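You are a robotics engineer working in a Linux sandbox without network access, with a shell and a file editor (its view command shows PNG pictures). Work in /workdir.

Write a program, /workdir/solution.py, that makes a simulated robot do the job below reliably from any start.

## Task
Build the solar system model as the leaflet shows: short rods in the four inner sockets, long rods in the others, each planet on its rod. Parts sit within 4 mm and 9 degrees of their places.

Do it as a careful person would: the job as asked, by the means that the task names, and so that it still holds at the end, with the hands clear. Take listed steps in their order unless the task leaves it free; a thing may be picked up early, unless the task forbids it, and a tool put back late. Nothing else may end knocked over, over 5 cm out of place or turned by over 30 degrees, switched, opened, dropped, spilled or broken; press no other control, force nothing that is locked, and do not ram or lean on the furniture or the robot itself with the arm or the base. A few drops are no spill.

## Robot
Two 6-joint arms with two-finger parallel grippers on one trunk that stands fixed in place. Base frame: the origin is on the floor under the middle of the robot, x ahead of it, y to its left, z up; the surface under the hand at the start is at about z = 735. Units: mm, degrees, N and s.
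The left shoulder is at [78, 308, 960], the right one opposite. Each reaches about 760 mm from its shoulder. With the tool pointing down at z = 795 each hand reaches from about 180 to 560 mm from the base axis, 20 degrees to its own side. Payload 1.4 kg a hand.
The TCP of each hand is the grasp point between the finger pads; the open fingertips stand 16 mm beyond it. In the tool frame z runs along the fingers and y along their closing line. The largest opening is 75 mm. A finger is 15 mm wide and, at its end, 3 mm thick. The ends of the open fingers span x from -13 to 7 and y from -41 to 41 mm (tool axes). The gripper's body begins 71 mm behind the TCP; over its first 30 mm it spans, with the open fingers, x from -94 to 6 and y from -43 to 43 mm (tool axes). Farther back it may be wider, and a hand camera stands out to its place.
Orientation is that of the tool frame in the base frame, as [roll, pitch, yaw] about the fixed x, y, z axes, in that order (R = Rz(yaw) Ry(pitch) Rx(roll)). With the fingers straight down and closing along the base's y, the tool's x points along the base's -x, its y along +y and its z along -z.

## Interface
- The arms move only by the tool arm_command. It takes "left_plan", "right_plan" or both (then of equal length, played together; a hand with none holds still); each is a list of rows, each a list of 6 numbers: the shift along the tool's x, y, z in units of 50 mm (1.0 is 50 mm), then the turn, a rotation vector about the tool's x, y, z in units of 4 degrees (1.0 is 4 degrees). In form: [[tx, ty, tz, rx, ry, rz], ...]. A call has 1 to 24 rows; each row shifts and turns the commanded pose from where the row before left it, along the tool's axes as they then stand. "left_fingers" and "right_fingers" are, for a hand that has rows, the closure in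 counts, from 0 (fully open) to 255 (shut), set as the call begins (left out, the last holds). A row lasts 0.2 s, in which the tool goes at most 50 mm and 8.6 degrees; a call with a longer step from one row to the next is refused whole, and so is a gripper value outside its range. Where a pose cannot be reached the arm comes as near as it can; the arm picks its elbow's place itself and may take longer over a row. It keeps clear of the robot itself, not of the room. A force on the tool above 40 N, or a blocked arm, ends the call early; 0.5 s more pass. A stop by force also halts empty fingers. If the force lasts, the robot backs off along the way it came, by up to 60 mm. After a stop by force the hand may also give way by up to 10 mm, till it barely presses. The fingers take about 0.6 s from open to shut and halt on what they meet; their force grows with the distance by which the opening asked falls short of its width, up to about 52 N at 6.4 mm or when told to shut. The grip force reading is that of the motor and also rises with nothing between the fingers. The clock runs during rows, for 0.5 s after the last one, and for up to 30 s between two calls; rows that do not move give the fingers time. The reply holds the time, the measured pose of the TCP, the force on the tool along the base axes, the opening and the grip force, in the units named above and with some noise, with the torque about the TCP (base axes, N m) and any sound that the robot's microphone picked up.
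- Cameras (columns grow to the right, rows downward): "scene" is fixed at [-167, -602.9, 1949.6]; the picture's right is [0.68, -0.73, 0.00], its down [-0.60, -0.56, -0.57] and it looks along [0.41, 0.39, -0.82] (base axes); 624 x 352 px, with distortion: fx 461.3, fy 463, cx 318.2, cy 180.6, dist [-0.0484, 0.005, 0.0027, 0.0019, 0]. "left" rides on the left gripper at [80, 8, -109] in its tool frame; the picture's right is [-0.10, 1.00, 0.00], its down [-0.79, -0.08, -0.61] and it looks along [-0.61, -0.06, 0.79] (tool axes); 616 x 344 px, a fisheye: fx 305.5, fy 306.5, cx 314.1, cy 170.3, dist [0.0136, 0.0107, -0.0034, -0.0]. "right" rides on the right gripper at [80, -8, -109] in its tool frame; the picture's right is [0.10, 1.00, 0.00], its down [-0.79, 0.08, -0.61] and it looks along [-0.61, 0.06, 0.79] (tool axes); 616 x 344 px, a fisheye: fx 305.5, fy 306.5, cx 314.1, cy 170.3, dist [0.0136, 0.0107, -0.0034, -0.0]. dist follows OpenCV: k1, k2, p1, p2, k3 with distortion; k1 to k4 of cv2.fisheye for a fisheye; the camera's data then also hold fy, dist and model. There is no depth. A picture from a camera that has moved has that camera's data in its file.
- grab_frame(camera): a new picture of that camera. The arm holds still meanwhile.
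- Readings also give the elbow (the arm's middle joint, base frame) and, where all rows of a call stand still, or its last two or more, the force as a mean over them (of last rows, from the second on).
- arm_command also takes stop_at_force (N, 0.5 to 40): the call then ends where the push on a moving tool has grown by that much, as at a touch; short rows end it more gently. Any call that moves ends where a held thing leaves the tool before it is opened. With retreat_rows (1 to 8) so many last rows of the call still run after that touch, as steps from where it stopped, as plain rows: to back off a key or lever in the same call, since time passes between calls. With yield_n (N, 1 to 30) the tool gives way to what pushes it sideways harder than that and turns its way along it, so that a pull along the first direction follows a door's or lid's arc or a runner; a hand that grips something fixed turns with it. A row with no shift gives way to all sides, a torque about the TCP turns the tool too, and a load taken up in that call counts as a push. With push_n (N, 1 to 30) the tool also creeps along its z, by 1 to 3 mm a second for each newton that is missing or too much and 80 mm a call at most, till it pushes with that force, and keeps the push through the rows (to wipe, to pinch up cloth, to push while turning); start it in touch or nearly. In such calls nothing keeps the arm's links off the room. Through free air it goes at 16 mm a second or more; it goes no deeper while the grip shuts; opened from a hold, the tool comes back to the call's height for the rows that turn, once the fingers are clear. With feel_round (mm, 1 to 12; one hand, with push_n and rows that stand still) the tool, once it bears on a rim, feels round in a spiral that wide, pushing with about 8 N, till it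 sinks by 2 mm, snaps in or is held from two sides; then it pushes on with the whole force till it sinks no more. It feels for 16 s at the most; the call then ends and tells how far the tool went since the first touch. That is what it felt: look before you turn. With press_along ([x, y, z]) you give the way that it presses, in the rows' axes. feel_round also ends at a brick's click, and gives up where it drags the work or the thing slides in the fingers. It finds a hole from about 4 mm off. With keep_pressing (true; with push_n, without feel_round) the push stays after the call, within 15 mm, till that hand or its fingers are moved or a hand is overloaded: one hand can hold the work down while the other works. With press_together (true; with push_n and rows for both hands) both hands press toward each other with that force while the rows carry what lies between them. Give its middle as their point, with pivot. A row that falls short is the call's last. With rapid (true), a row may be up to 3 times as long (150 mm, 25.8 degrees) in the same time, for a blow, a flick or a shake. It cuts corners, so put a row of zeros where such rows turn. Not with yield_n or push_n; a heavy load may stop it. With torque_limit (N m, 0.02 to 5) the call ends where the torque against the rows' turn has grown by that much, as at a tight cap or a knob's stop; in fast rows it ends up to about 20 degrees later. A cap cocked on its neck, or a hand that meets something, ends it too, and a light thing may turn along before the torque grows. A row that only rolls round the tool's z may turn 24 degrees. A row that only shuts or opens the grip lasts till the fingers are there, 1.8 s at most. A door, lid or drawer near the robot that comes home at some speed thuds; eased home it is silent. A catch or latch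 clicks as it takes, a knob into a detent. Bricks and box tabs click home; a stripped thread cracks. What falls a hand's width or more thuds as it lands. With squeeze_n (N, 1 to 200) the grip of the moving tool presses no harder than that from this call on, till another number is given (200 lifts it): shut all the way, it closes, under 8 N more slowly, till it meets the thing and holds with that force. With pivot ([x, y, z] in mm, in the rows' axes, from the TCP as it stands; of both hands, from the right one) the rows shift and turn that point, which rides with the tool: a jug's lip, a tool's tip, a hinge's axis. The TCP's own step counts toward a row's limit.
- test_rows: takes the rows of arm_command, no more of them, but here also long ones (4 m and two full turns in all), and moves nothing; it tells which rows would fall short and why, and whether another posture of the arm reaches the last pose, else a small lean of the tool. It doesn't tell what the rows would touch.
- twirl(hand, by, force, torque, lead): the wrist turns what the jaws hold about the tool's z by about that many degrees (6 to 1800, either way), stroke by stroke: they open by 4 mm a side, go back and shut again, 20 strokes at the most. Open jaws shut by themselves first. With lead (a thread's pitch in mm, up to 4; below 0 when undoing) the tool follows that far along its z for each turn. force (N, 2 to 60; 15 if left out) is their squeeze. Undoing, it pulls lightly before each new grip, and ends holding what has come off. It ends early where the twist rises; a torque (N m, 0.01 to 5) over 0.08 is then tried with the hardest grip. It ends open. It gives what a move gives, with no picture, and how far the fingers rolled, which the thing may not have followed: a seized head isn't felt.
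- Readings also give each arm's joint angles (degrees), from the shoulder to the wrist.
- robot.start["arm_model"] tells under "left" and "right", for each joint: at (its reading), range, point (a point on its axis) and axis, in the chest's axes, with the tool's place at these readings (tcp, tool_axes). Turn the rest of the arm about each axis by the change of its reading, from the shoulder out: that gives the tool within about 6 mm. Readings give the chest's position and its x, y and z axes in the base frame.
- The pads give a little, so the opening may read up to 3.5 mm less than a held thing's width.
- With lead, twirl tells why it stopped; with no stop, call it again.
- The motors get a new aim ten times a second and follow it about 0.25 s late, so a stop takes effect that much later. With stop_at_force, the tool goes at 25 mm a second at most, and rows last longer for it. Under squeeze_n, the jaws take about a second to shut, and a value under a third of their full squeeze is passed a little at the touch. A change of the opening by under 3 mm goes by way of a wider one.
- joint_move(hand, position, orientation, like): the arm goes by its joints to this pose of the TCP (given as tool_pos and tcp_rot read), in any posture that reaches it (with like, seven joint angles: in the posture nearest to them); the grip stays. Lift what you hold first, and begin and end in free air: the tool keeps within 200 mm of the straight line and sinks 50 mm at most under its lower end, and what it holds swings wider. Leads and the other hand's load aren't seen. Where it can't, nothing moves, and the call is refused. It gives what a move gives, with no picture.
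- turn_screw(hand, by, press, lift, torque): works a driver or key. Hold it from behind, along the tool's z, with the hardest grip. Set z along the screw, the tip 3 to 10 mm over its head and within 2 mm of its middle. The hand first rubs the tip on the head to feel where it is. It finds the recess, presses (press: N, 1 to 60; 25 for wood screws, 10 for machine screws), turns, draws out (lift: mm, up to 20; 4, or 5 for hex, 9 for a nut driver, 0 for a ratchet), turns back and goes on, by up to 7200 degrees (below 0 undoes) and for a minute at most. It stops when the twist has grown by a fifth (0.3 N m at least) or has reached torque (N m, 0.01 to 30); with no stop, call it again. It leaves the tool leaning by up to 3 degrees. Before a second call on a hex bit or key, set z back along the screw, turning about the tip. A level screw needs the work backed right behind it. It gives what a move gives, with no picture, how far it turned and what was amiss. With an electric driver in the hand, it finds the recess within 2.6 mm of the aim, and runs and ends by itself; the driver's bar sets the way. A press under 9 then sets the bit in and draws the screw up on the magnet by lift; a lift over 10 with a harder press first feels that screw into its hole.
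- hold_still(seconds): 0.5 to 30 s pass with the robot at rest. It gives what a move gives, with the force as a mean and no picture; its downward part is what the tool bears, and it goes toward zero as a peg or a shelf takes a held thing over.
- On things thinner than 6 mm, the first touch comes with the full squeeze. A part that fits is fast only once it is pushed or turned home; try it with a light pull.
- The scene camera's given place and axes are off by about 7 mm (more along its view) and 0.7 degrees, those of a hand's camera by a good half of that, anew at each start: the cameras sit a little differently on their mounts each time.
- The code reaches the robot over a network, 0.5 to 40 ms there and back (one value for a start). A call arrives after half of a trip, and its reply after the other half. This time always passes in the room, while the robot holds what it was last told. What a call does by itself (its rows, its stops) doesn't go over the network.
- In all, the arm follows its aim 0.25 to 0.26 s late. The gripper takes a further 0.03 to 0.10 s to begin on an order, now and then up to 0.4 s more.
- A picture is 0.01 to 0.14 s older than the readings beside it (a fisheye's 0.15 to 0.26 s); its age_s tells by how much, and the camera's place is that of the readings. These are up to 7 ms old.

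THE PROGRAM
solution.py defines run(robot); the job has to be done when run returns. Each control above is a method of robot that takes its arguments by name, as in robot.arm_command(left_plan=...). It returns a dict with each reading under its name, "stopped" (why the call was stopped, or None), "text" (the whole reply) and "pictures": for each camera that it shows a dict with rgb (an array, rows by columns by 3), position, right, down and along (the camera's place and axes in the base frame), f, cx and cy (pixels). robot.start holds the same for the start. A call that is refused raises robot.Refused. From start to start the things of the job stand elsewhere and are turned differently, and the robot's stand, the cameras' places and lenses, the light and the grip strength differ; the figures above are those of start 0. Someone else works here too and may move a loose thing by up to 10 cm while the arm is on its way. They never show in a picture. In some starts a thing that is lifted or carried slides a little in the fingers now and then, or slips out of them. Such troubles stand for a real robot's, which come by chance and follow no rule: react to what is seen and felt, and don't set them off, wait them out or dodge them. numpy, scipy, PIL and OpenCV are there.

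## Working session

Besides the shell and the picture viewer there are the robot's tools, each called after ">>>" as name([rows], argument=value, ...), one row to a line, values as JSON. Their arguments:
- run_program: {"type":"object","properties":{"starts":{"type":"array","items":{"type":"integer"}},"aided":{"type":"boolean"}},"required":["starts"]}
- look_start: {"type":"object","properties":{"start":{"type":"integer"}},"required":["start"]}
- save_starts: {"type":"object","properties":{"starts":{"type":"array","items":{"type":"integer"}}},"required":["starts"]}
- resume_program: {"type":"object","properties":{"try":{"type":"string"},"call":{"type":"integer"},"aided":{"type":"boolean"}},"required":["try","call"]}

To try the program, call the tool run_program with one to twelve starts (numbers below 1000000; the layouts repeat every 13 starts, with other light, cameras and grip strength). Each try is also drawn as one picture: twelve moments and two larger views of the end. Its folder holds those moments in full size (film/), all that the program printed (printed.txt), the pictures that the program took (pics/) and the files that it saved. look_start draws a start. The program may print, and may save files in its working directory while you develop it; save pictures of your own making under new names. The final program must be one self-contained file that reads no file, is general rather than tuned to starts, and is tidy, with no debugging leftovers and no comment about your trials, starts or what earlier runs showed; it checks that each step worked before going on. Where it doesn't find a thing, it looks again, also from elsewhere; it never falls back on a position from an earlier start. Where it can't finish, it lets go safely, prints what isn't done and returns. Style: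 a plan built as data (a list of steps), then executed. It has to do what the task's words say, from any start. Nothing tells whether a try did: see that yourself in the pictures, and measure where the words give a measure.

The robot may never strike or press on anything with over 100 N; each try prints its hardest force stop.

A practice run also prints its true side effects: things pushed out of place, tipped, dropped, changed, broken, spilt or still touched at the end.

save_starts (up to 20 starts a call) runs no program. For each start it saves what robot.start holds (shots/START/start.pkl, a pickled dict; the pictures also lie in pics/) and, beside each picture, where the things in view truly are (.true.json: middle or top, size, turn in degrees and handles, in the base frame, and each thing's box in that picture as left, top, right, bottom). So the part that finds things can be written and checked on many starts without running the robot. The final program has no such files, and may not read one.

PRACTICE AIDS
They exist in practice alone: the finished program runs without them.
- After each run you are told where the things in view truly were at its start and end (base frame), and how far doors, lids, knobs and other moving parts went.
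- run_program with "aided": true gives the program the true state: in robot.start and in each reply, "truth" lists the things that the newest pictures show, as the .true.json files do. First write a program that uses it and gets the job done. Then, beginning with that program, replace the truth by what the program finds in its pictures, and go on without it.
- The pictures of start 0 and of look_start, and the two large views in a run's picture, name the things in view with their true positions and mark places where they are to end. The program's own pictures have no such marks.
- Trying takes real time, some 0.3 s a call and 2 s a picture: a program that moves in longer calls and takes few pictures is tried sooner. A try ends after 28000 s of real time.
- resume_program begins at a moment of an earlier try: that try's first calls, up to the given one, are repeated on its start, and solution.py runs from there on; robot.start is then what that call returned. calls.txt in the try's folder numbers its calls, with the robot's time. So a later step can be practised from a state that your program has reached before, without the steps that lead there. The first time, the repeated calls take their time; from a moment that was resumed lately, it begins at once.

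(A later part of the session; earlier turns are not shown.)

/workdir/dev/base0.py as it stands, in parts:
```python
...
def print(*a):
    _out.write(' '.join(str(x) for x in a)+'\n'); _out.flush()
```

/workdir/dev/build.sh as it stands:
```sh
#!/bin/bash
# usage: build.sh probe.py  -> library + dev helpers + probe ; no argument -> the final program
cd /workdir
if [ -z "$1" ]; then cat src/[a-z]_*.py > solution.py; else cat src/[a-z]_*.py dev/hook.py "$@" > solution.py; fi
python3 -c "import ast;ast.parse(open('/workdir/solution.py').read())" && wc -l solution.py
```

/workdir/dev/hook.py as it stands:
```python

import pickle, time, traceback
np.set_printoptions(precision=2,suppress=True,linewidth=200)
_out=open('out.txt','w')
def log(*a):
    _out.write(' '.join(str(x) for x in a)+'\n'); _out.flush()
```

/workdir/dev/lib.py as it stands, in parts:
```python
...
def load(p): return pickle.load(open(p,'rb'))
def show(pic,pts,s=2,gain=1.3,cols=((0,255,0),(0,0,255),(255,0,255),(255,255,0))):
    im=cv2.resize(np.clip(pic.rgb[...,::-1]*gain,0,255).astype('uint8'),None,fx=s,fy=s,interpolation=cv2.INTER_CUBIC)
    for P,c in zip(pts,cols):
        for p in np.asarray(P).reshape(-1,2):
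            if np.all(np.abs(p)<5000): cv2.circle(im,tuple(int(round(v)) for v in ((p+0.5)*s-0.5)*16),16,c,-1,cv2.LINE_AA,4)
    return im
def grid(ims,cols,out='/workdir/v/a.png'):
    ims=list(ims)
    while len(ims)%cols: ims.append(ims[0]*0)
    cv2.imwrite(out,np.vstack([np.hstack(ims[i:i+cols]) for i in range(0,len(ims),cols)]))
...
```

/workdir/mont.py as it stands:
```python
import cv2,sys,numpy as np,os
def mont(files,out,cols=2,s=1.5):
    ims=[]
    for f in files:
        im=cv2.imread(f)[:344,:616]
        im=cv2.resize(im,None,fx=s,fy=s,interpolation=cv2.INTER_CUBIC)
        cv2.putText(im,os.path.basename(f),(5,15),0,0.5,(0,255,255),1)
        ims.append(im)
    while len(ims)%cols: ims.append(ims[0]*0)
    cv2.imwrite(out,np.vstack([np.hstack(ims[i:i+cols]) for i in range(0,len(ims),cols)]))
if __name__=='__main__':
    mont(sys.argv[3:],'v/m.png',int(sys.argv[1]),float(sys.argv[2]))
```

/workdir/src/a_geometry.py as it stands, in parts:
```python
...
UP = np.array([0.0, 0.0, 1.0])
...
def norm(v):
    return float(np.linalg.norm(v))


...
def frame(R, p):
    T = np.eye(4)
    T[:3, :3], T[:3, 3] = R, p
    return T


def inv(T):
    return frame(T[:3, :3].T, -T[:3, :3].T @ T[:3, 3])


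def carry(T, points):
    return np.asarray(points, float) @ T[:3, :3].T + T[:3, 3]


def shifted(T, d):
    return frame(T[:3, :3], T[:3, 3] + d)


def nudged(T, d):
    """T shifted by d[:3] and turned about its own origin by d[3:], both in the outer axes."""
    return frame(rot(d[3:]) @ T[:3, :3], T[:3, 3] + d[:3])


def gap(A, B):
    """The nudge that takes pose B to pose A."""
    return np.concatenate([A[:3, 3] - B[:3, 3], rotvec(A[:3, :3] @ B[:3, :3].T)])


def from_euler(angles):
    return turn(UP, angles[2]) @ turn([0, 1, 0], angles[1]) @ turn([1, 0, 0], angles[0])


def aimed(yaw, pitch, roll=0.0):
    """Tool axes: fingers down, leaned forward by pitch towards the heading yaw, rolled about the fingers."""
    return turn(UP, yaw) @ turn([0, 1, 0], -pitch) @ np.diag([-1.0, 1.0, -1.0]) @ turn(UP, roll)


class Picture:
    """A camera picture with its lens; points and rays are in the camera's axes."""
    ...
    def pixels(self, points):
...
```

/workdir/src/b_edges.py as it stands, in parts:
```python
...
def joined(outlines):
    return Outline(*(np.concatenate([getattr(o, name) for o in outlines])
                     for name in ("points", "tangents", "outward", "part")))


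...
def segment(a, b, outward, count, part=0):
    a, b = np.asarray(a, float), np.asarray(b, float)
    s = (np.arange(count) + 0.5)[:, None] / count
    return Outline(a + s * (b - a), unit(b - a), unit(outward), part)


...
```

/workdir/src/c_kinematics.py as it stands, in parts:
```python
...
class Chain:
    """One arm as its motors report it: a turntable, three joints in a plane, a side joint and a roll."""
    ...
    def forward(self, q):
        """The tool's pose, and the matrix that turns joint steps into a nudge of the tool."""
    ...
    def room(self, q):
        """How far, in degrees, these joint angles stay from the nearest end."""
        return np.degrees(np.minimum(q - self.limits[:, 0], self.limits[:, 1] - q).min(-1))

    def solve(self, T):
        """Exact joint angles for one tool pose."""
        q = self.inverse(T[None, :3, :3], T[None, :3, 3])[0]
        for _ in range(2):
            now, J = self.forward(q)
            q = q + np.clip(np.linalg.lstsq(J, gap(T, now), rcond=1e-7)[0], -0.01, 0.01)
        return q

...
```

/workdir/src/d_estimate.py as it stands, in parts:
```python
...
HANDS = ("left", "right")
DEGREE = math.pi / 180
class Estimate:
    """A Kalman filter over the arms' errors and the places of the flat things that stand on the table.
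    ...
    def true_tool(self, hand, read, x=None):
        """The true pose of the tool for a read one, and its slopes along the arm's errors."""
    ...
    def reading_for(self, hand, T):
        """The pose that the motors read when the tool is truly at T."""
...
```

View /workdir/v/m.png

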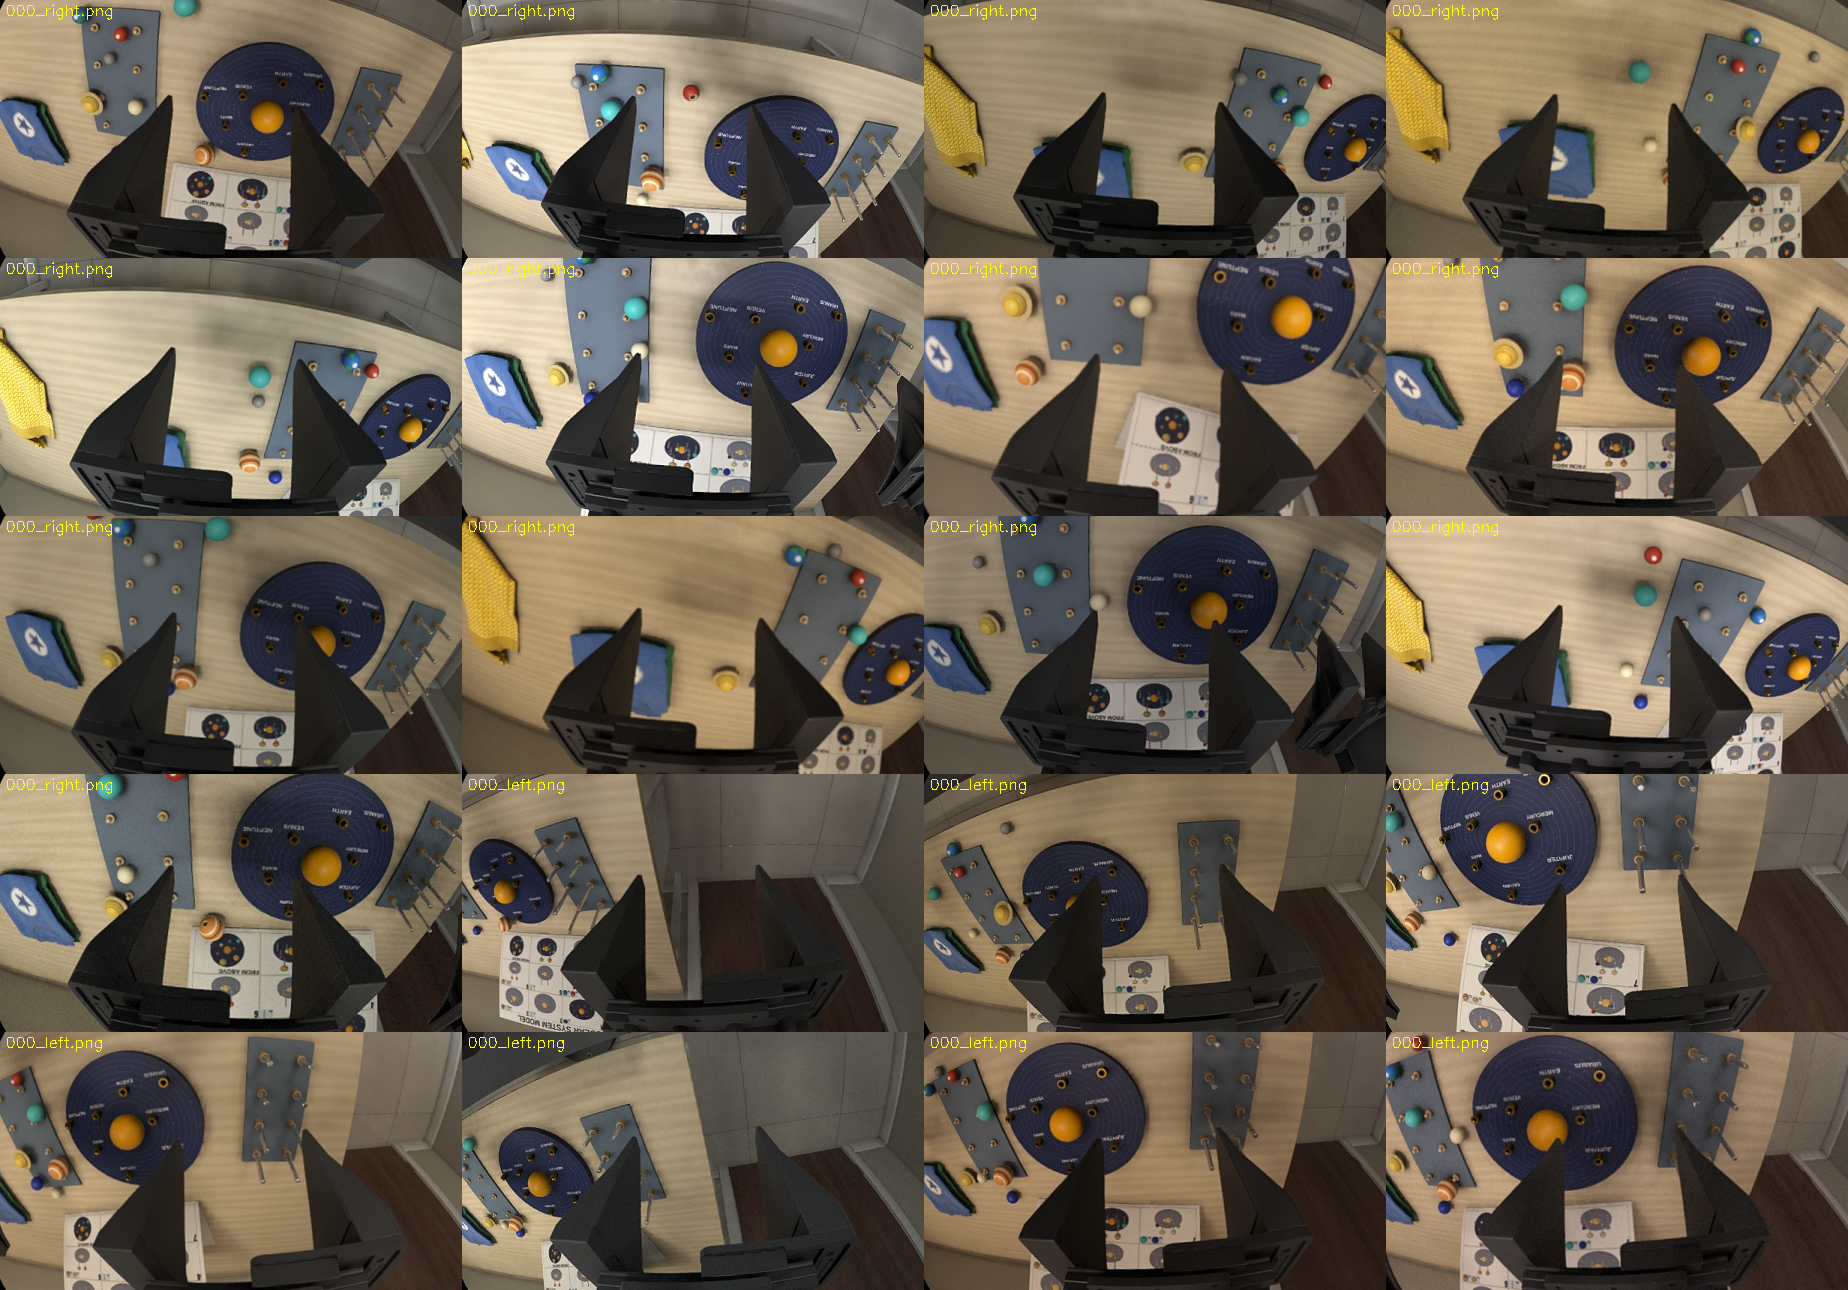

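```bash
cd /workdir; cat > src/e_hand_shape.py <<'E'


# ---------------------------------------------------------------- the shape of a hand

OPEN = 75.0
FINGER_BACK = np.array([[-6.15, -0.43, 11.5], [-42.2, 1.7, -28.5]])
FINGER_FRONT = np.array([[6.9, 2.8, 14.3], [7.15, 7.5, -12.9], [7.25, 25.0, -55.2]])
FINGER_SECTIONS = ((16, -3, 3), (4, -13, 4.5), (-13, -28, 7.5), (-34, -47, 16.5), (-55, -66, 25), (-71, -80, 25))


def finger_outline(width):
    def edge(a, b, outward, count, part):
        return segment(a + 0.06 * (b - a), b + 0.06 * (a - b), outward, count, part)

    edges = []
    for part, side in enumerate((1, -1)):
        back, front = ((corners + [0, width / 2, 0]) * [1, side, 1] for corners in (FINGER_BACK, FINGER_FRONT))
        edges += [edge(*back, [0, -side, 0], 24, part), edge(*front[:2], [0, side, 0], 12, part),
                  edge(*front[1:], [0, side, 0], 20, part),
                  segment(front[0] - [0, 2.0 * side, 0], front[0] - [0, 0.75 * side, 0], UP, 3, part)]
    return joined(edges)


def hand_mask(picture, mount, width, margin=3):
    """An image that is 1 where the hand's own fingers and body hide the room."""
    blocks = []
    for side in (1, -1):
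        rings = [np.array([[x, side * (width / 2 + y), z] for x, y in ((back, 0), (7.3, 0), (7.3, thick))])
                 for z, back, thick in FINGER_SECTIONS]
        blocks += [np.vstack(pair) for pair in zip(rings, rings[1:])]
    for y in np.arange(-60, 60, 20):
        blocks.append(np.array([[x, y + dy, z] for x, z in ((9, -60), (9, -110), (-20, -60)) for dy in (0, 20)]))
    mask = np.zeros(picture.rgb.shape[:2], np.uint8)
    for corners in blocks:
        points = np.concatenate([(corners[:, None] + corners[None]).reshape(-1, 3) / 2])
        cv2.fillConvexPoly(mask, cv2.convexHull(np.int32(np.round(picture.pixels(carry(inv(mount), points))))), 1)
    grown = cv2.getStructuringElement(cv2.MORPH_ELLIPSE, (2 * margin + 1, 2 * margin + 1))
    return cv2.dilate(mask, grown).astype(np.float32)


def hand_balls(width):
    """Balls (x, y, z, radius, in the tool's axes) that together cover a hand with this opening."""
    balls = []
    depths, backs, thicks = np.array(FINGER_SECTIONS, float)[::-1].T
    for z in (14, 9, 3, -4, -12, -21, -31, -43, -58):
        back, radius = np.interp(z, depths, backs), np.interp(z, depths, thicks) / 2 + 0.5
        count = int((7 - back) / max(1.6 * radius, 5.0)) + 1
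        for x in np.linspace(back + 0.8 * radius, 7 - 0.8 * radius, max(count, 2)):
            balls += [(x, side * (width / 2 + radius - 0.5), z, radius) for side in (1, -1)]
    balls += [(x, y, -86, 18) for x in np.linspace(-79, -9, 4) for y in np.linspace(-30, 30, 3)]
    balls += [(-44, 0, z, 45) for z in (-135, -180, -230)]
    balls += [(x, y, -118, 24) for x in (20, 52, 84) for y in (-12, 12)]
    return np.array(balls, float)
E
cat > dev/t1.py <<'E'
from lib import *
MO=load('dev/mounts.pkl'); ims=[]
for st in (0,5):
  for e in load(f'runs/005_start{st}/log.pkl')['log']:
    if e['tag']=='finger' and e['hand']==('right' if st==0 else 'left'):
        h=e['hand']; p=Picture(e['pic']); M=shifted(MO[st,h],[-.8,0,1.5]); w=e['read'][h+'_gripper_width']
        m=hand_mask(p,M,w); c=np.argwhere(m-cv2.erode(m,np.ones((3,3)))>0)[::3,::-1]
        ims.append(show(p,[c,p.pixels(carry(inv(M),finger_outline(w).points))],1.4))
grid(ims[:8:],2); print(len(hand_balls(40)))
E
python3 dev/t1.py
```

```text
101
```

View /workdir/v/a.png

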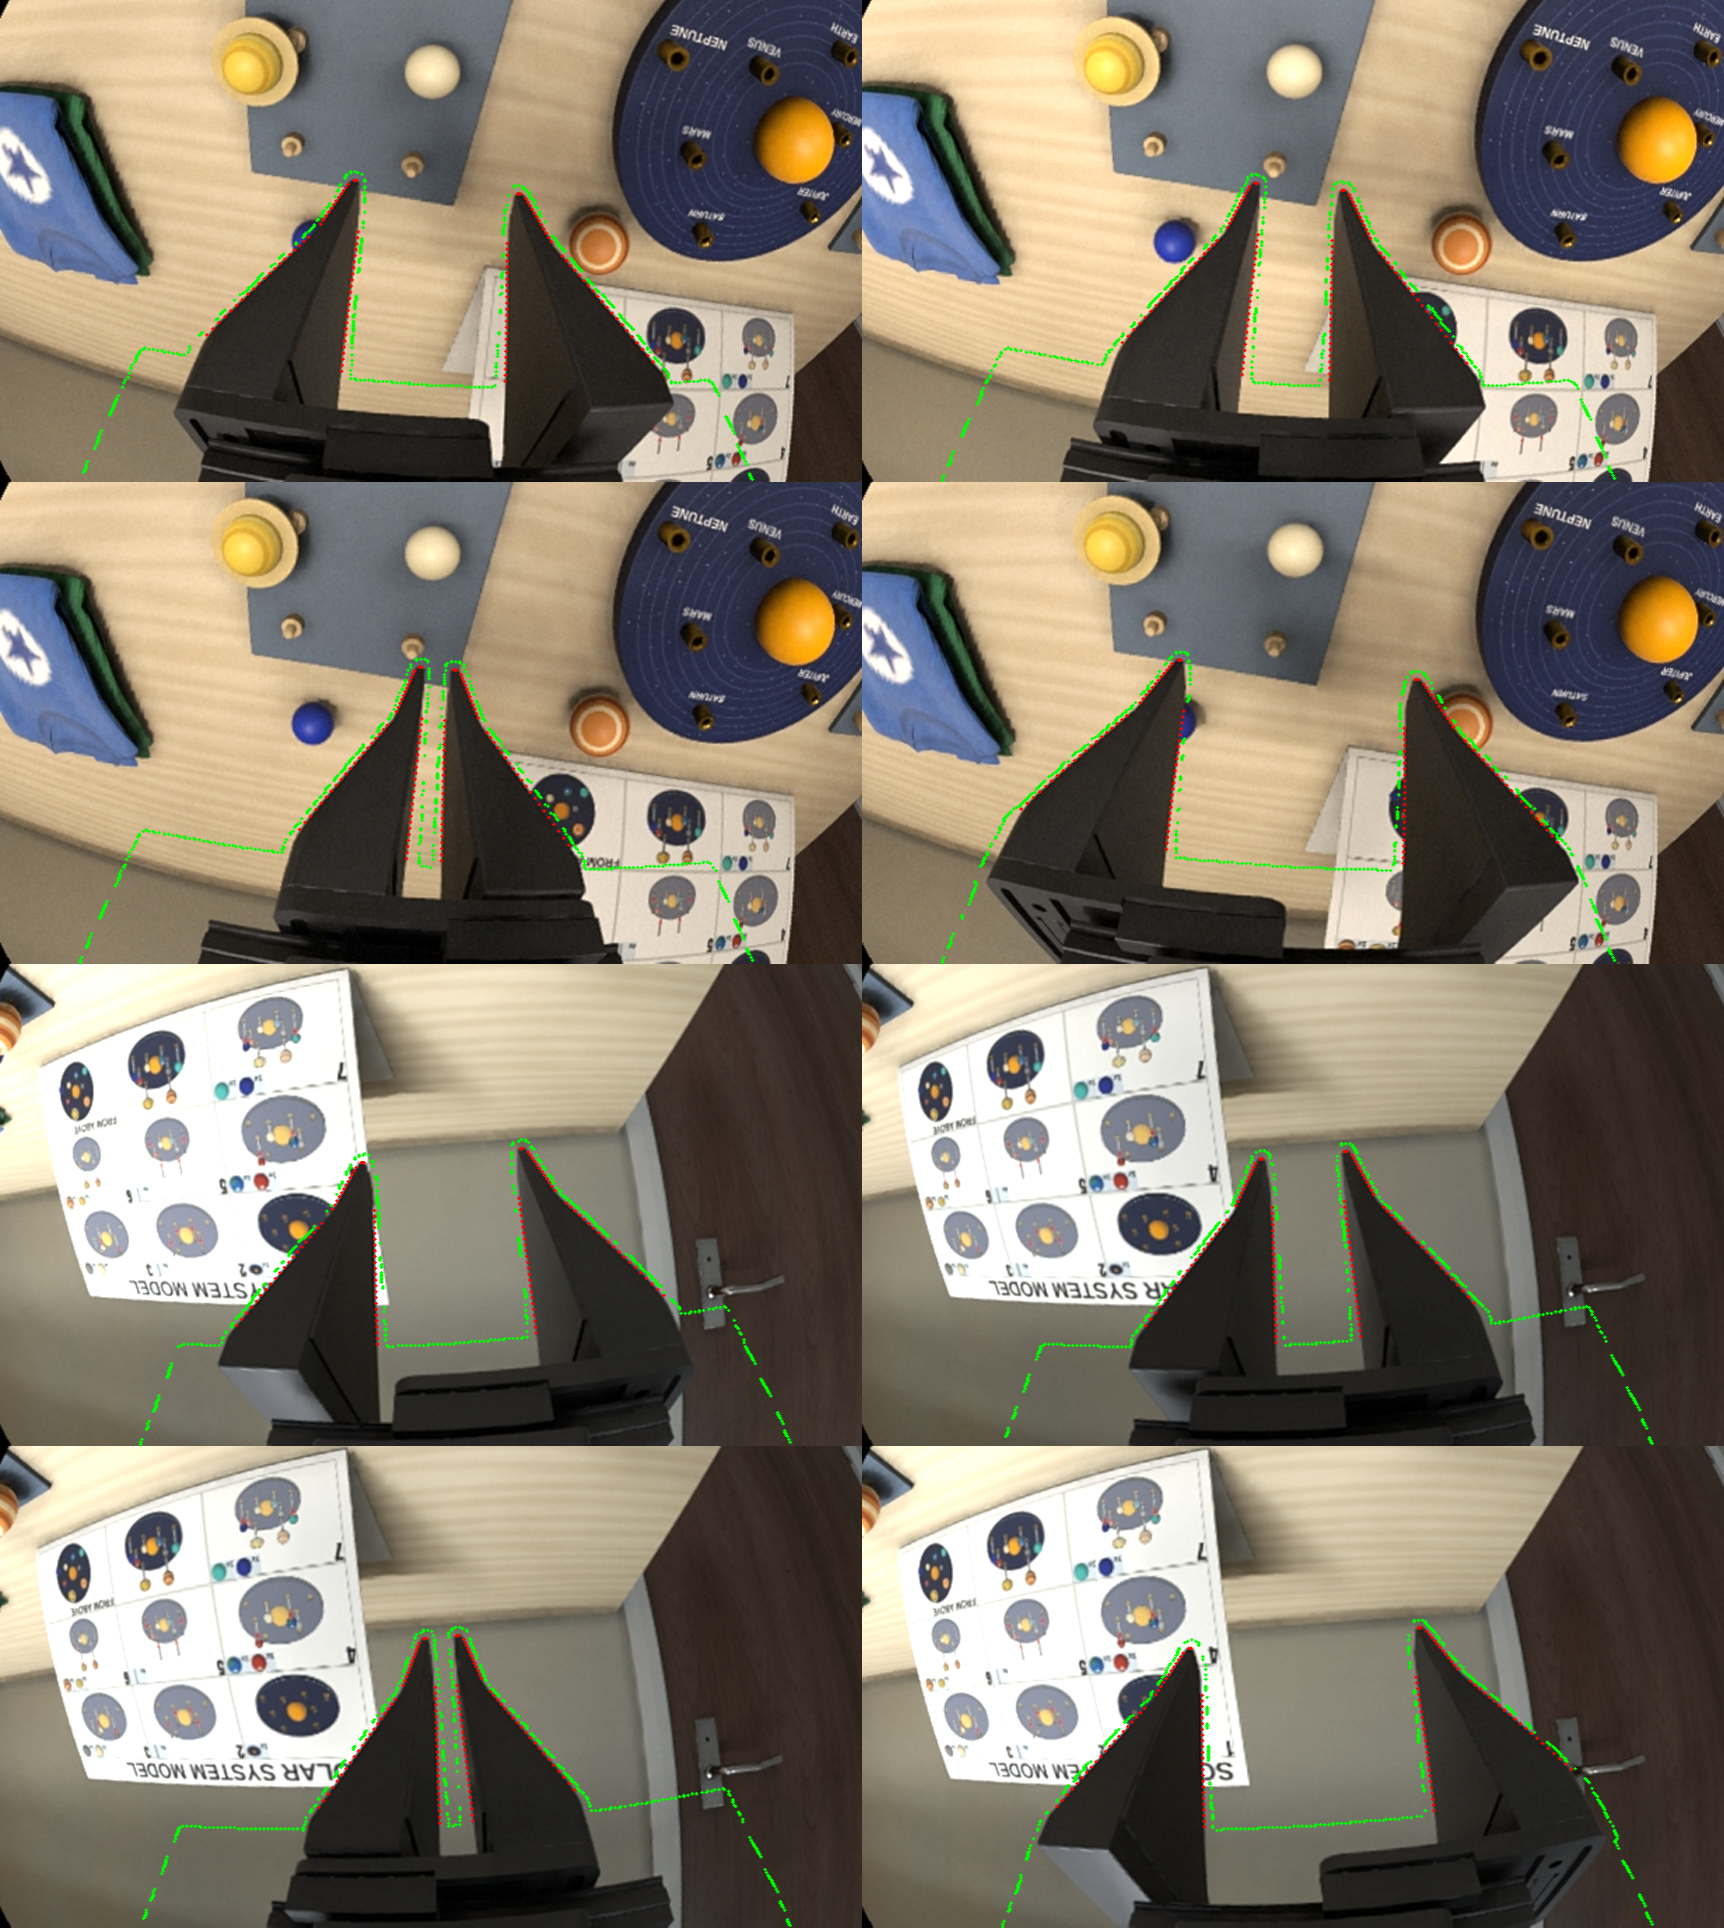

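```bash
cd /workdir; python3 - <<'E'
s=open('src/e_hand_shape.py').read()
s=s.replace("""    for y in np.arange(-60, 60, 20):
        blocks.append(np.array([[x, y + dy, z] for x, z in ((9, -60), (9, -110), (-20, -60)) for dy in (0, 20)]))""","""    for y in (-45, -15, 15):
        blocks.append(np.array([[x, y + dy, z] for x, z in ((9, -62), (9, -110), (-20, -62)) for dy in (0, 30)]))""")
s=s.replace("points = np.concatenate([(corners[:, None] + corners[None]).reshape(-1, 3) / 2])","points = (corners[:, None] + corners[None]).reshape(-1, 3) / 2")
open('src/e_hand_shape.py','w').write(s)
E
cat > src/h_hand.py <<'E'


# ---------------------------------------------------------------- moving one hand

class Hand:
    """Drives one arm. Its joints trail their command by a play, which every move takes up beforehand."""

    PLAY = np.radians([0.25, 0.70, 0.43, 0.36, 0.41, 0.35])
    ROW_MM, ROW_DEGREES, ROWS = 40.0, 7.0, 24

    def __init__(self, robot, name, estimate):
        self.robot, self.name, self.estimate = robot, name, estimate
        self.chain = estimate.chains[name]
        self.side = 1 if name == "left" else -1
        self.load = None
        self.take(robot.start)
        self.command = self.q.copy()

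    def take(self, reply):
        self.reply = reply
        self.read = frame(from_euler(reply[self.name + "_tcp_rot"]), reply[self.name + "_tool_pos"])
        self.q = self.chain.solve(self.read)
        self.width = reply[self.name + "_gripper_width"]
        self.force = np.array(reply[self.name + "_force"], float)

    @property
    def pose(self):
        """Where the tool truly is."""
        return self.estimate.true_tool(self.name, self.read)[0]

    def joints_for(self, pose):
        return self.chain.solve(self.estimate.reading_for(self.name, pose))

    def rows(self, commands):
        """The rows that lead the command through these joint angles."""
        rows, last = [], self.chain.forward(self.command)[0]
        for q in commands:
            pose = self.chain.forward(q)[0]
            step = gap(pose, last)
            count = int(max(norm(step[:3]) / 49, norm(step[3:]) / DEGREE / 8.4)) + 1
            for _ in range(count):
                R = last[:3, :3].T
                rows.append(np.concatenate([R @ step[:3] / 50, R @ step[3:] / DEGREE / 4]) / count)
                last = nudged(last, step / count)
        return [[float(value) for value in row] for row in rows]

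    def send(self, commands, fingers=None, **options):
        """Plays joint commands as they are; tells whether they ran to their end."""
        rows = self.rows(commands)
        if fingers is not None:
            options[self.name + "_fingers"] = int(round(np.clip(255 * (1 - fingers / OPEN), 0, 255)))
        for first in range(0, len(rows), self.ROWS):
            self.take(self.robot.arm_command(**{self.name + "_plan": rows[first:first + self.ROWS]}, **options))
            if self.reply["stopped"]:
                self.command = self.q.copy()
                return False
        self.command = np.array(commands[-1])
        return True

    def follow(self, path, free=True, **options):
        """Leads the joints along a path. After a free move the play is known to be taken up."""
        lag, anchor, commands = np.clip(self.command - self.q, -self.PLAY, self.PLAY), self.q.copy(), []
        slid = np.zeros(6, bool)
        for q in path:
            way = q - anchor
            share = np.clip(np.abs(way) / (0.08 * DEGREE), 0, 1) ** 2
            lag = lag + share * (np.sign(way) * self.PLAY - lag)
            slid |= share >= 1
            anchor = np.where(share >= 1, q, anchor)
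            commands.append(q + lag)
        done = self.send(commands, **options)
        if done and free:
            self.command = self.q + np.where(slid, lag, np.clip(self.command - self.q, -self.PLAY, self.PLAY))
        return done

    def paced(self, corners, pace=1.0):
        """A path through these joint angles that starts and ends gently."""
        corners = np.array([self.q, *corners])
        steps = [gap(self.chain.forward(b)[0], self.chain.forward(a)[0]) for a, b in zip(corners, corners[1:])]
        lengths = [max(norm(s[:3]) / self.ROW_MM, norm(s[3:]) / DEGREE / self.ROW_DEGREES,
                       np.abs(d).max() / DEGREE / 9, 1e-6) for s, d in zip(steps, np.diff(corners, axis=0))]
        along = np.concatenate([[0], np.cumsum(lengths)]) / pace
        count = int(along[-1]) + 3
        speeds = np.minimum(np.minimum(np.arange(count) + 0.5, count - 0.6 - np.arange(count)) / 1.5, 1)
        at = np.cumsum(speeds) / speeds.sum() * along[-1]
        return np.stack([np.interp(at, along, column) for column in corners.T], 1)

    def line(self, pose, step=8.0):
        """A path on which the tool goes straight to a pose, step mm a row."""
        start = self.pose
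        way = gap(pose, start)
        count = int(max(norm(way[:3]) / step, norm(way[3:]) / DEGREE / 4)) + 1
        return [self.joints_for(nudged(start, way * (i + 1) / count)) for i in range(count)]

    def wait(self, rows=1, **options):
        return self.send([self.command] * rows, **options)
E
cat > dev/p5.py <<'E'
def run(robot):
    E=Estimate({h:Chain(robot.start['arm_model'][h],np.array([0,0,960.])) for h in HANDS})
    H={h:Hand(robot,h,E) for h in HANDS}; L=[]
    def go(h,p,yaw,pitch,roll=0,**k):
        T=frame(aimed(yaw,pitch,roll),p); q=H[h].joints_for(T)
        H[h].follow(H[h].paced([q]),**k); log(h,p,'room',H[h].chain.room(q),'err',gap(H[h].pose,T)*[1,1,1,57,57,57],H[h].reply['stopped'],H[h].reply['time'])
    def snap(h,tag):
        r=robot.grab_frame(camera=h); L.append(dict(hand=h,tag=tag,pic=r['pictures'][h],truth=r.get('truth'),read={k:v for k,v in H[h].reply.items() if k not in('text','truth','pictures')}))
    go('left',(290,470,1020),0,5)
    go('right',(260,-290,980),0,0); snap('right','a')
    go('right',(400,-330,970),0,10,fingers=0); snap('right','b')
    go('right',(420,-170,1000),15,25); snap('right','c')
    go('right',(330,-70,980),25,5); snap('right','d')
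    go('right',(290,-470,1020),0,5)
    go('left',(350,90,980),-20,5,fingers=75); snap('left','e')
    go('left',(340,260,990),0,5,fingers=0); snap('left','f')
    go('left',(420,130,1010),-10,25); snap('left','g')
    if L[0]['truth'] and robot.start['left_tool_pos'][0]<222:
        go('left',(380,130,1050),-80,55,fingers=40)
        for y,p,r in((0,10,0),(90,0,0),(45,45,0),(80,60,0),(-30,20,0)):
            go('right',(400,-90,1030),y,p,r,fingers=40); snap('left','shape'); L[-1]['other']=H['right'].read
    pickle.dump(dict(start=robot.start,log=L),open('log.pkl','wb'))
E
dev/build.sh dev/p5.py
```

```text
707 solution.py
```

>>> run_program(starts=[1,4], aided=true)

```text
start 1: the program ran to its end; ended at 35 s after 27 calls; force stops 0; side effects: none; picture: runs/007_start1/film.png
truly, at the start (base frame, mm): solar system base middle [501.0, 130.0, 766.0], turned -94.0 degrees; short rod middle [422.0, 392.0, 773.0], turned -92.0 degrees; small grey planet middle [364.0, -242.0, 754.0], turned 11.0 degrees; short rod middle [420.0, 332.0, 773.0], turned -92.0 degrees; cream planet middle [678.0, -149.0, 750.0], turned 117.0 degrees; short rod middle [482.0, 390.0, 773.0], turned -92.0 degrees; blue and green planet middle [345.0, -194.0, 758.0], turned -71.0 degrees; short rod middle [480.0, 330.0, 773.0], turned -92.0 degrees; red planet middle [372.0, -45.0, 747.0], turned -19.0 degrees; long rod middle [542.0, 389.0, 790.0], turned -92.0 degrees; striped orange planet middle [572.0, -113.0, 768.0], turned 31.0 degrees; long rod middle [540.0, 329.0, 790.0], turned -92.0 degrees; ringed yellow planet middle [631.0, -284.0, 754.0], turned 77.0 degrees; long rod middle [602.0, 387.0, 790.0], turned -92.0 degrees; teal planet middle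 [411.0, -180.0, 761.0], turned -112.0 degrees; long rod middle [600.0, 327.0, 790.0], turned -92.0 degrees
truly, at the end (base frame, mm): solar system base middle [501.0, 130.0, 766.0], turned -94.0 degrees; small grey planet middle [364.0, -242.0, 754.0], turned 11.0 degrees; cream planet middle [678.0, -149.0, 750.0], turned 117.0 degrees; blue and green planet middle [345.0, -194.0, 758.0], turned -71.0 degrees; red planet middle [372.0, -45.0, 747.0], turned -19.0 degrees; long rod middle [542.0, 389.0, 790.0], turned -92.0 degrees; striped orange planet middle [572.0, -113.0, 768.0], turned 31.0 degrees; long rod middle [540.0, 329.0, 790.0], turned -92.0 degrees; ringed yellow planet middle [631.0, -284.0, 754.0], turned 77.0 degrees; long rod middle [602.0, 387.0, 790.0], turned -92.0 degrees; teal planet middle [411.0, -180.0, 761.0], turned -112.0 degrees; long rod middle [600.0, 327.0, 790.0], turned -92.0 degrees; dark blue planet middle [601.0, -216.0, 768.0], turned -91.0 degrees; planet board middle [487.0, -172.0, 747.0], turned -91.0 degrees; rod board middle [511.0, 359.0, 747.0], turned -92.0 degrees

start 4: the program ran to its end; ended at 19 s after 16 calls; force stops 0; side effects: none; picture: runs/007_start4/film.png
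truly, at the start (base frame, mm): solar system base middle [496.0, 3.0, 766.0], turned -99.0 degrees; short rod middle [399.0, 288.0, 773.0], turned -90.0 degrees; small grey planet middle [464.0, -382.0, 746.0], turned -17.0 degrees; short rod middle [398.0, 228.0, 773.0], turned -90.0 degrees; cream planet middle [713.0, -221.0, 750.0], turned 120.0 degrees; short rod middle [459.0, 288.0, 773.0], turned -90.0 degrees; blue and green planet middle [351.0, -245.0, 758.0], turned -106.0 degrees; short rod middle [458.0, 228.0, 773.0], turned -90.0 degrees; red planet middle [365.0, -191.0, 756.0], turned -83.0 degrees; long rod middle [519.0, 287.0, 790.0], turned -90.0 degrees; striped orange planet middle [632.0, -372.0, 760.0], turned 149.0 degrees; long rod middle [518.0, 227.0, 790.0], turned -90.0 degrees; ringed yellow planet middle [525.0, -263.0, 762.0], turned -171.0 degrees; long rod middle [579.0, 287.0, 790.0], turned -90.0 degrees; teal planet middle [406.0, -391.0, 753.0], turned -76.0 degrees; long rod middle [578.0, 227.0, 790.0], turned -90.0 degrees
truly, at the end (base frame, mm): solar system base middle [496.0, 3.0, 766.0], turned -99.0 degrees; short rod middle [399.0, 288.0, 773.0], turned -90.0 degrees; small grey planet middle [464.0, -382.0, 746.0], turned -17.0 degrees; short rod middle [398.0, 228.0, 773.0], turned -90.0 degrees; cream planet middle [713.0, -221.0, 750.0], turned 120.0 degrees; short rod middle [459.0, 288.0, 773.0], turned -90.0 degrees; blue and green planet middle [351.0, -245.0, 758.0], turned -106.0 degrees; short rod middle [458.0, 228.0, 773.0], turned -90.0 degrees; red planet middle [365.0, -191.0, 756.0], turned -83.0 degrees; long rod middle [519.0, 287.0, 790.0], turned -90.0 degrees; striped orange planet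 middle [632.0, -372.0, 760.0], turned 149.0 degrees; long rod middle [518.0, 227.0, 790.0], turned -90.0 degrees; ringed yellow planet middle [525.0, -263.0, 762.0], turned -171.0 degrees; long rod middle [579.0, 287.0, 790.0], turned -90.0 degrees; teal planet middle [406.0, -391.0, 753.0], turned -76.0 degrees; long rod middle [578.0, 227.0, 790.0], turned -90.0 degrees
```

```bash
cd /workdir; cat runs/007_start1/out.txt; python3 mont.py 3 1.0 $(ls runs/007_start1/pics/*.png | grep -v 000_) $(ls runs/007_start4/pics/*.png | grep -v 000_ | head -6)
```

```text
left (290, 470, 1020) room 6.405151589490475 err [-0.3  -0.4  -2.   -0.3   0.7  -0.22] None 1.6
right (260, -290, 980) room 12.275541246246814 err [-3.1 -0.1  1.3 -0.2  0.5  0. ] None 3.9
right (400, -330, 970) room 21.73937802579298 err [ 2.5   0.3  -1.    0.2   0.    0.23] None 5.7
right (420, -170, 1000) room 32.76898546224507 err [ 0.1   0.1   1.7  -0.07 -0.43 -0.18] None 7.7
right (330, -70, 980) room 11.784597487291766 err [ 1.6   0.4  -0.5   0.17 -0.14 -0.19] None 9.4
right (290, -470, 1020) room 6.418450978039824 err [ 0.5  -0.9   1.1  -0.1   0.1   0.19] None 12.6
left (350, 90, 980) room 11.41818807443288 err [ 2.4  -0.6   0.4   0.33 -0.54  0.14] None 15.5
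left (340, 260, 990) room 14.130071072016817 err [ 1.2   1.6   1.2  -0.1  -0.4  -0.01] None 17.5
left (420, 130, 1010) room 28.57983984581585 err [-3.3   0.7  -3.6   0.28  0.56  0.28] None 19.2
left (380, 130, 1050) room 34.030538339221344 err [ 1.9   0.1   2.6  -0.33 -0.4   0.09] None 22.4
right (400, -90, 1030) room -1.8812346892259237 err [ 21.8  -60.3   -0.5    0.1   -1.39  -0.08] None 25.0
right (400, -90, 1030) room -16.452582003731365 err [ 19.4  -57.7   -1.2    8.62  -8.68 -83.63] None 25.9
right (400, -90, 1030) room 53.608699726619705 err [-10.6   -4.1    1.1   -1.01   2.36  -0.2 ] None 28.6
right (400, -90, 1030) room 36.73225617588299 err [ 0.7  -0.4  -4.2  -0.15  0.28 -0.07] None 30.8
right (400, -90, 1030) room 2.4524963723538438 err [ 0.5   2.5   2.4   0.49 -0.28  0.2 ] None 35.1
```

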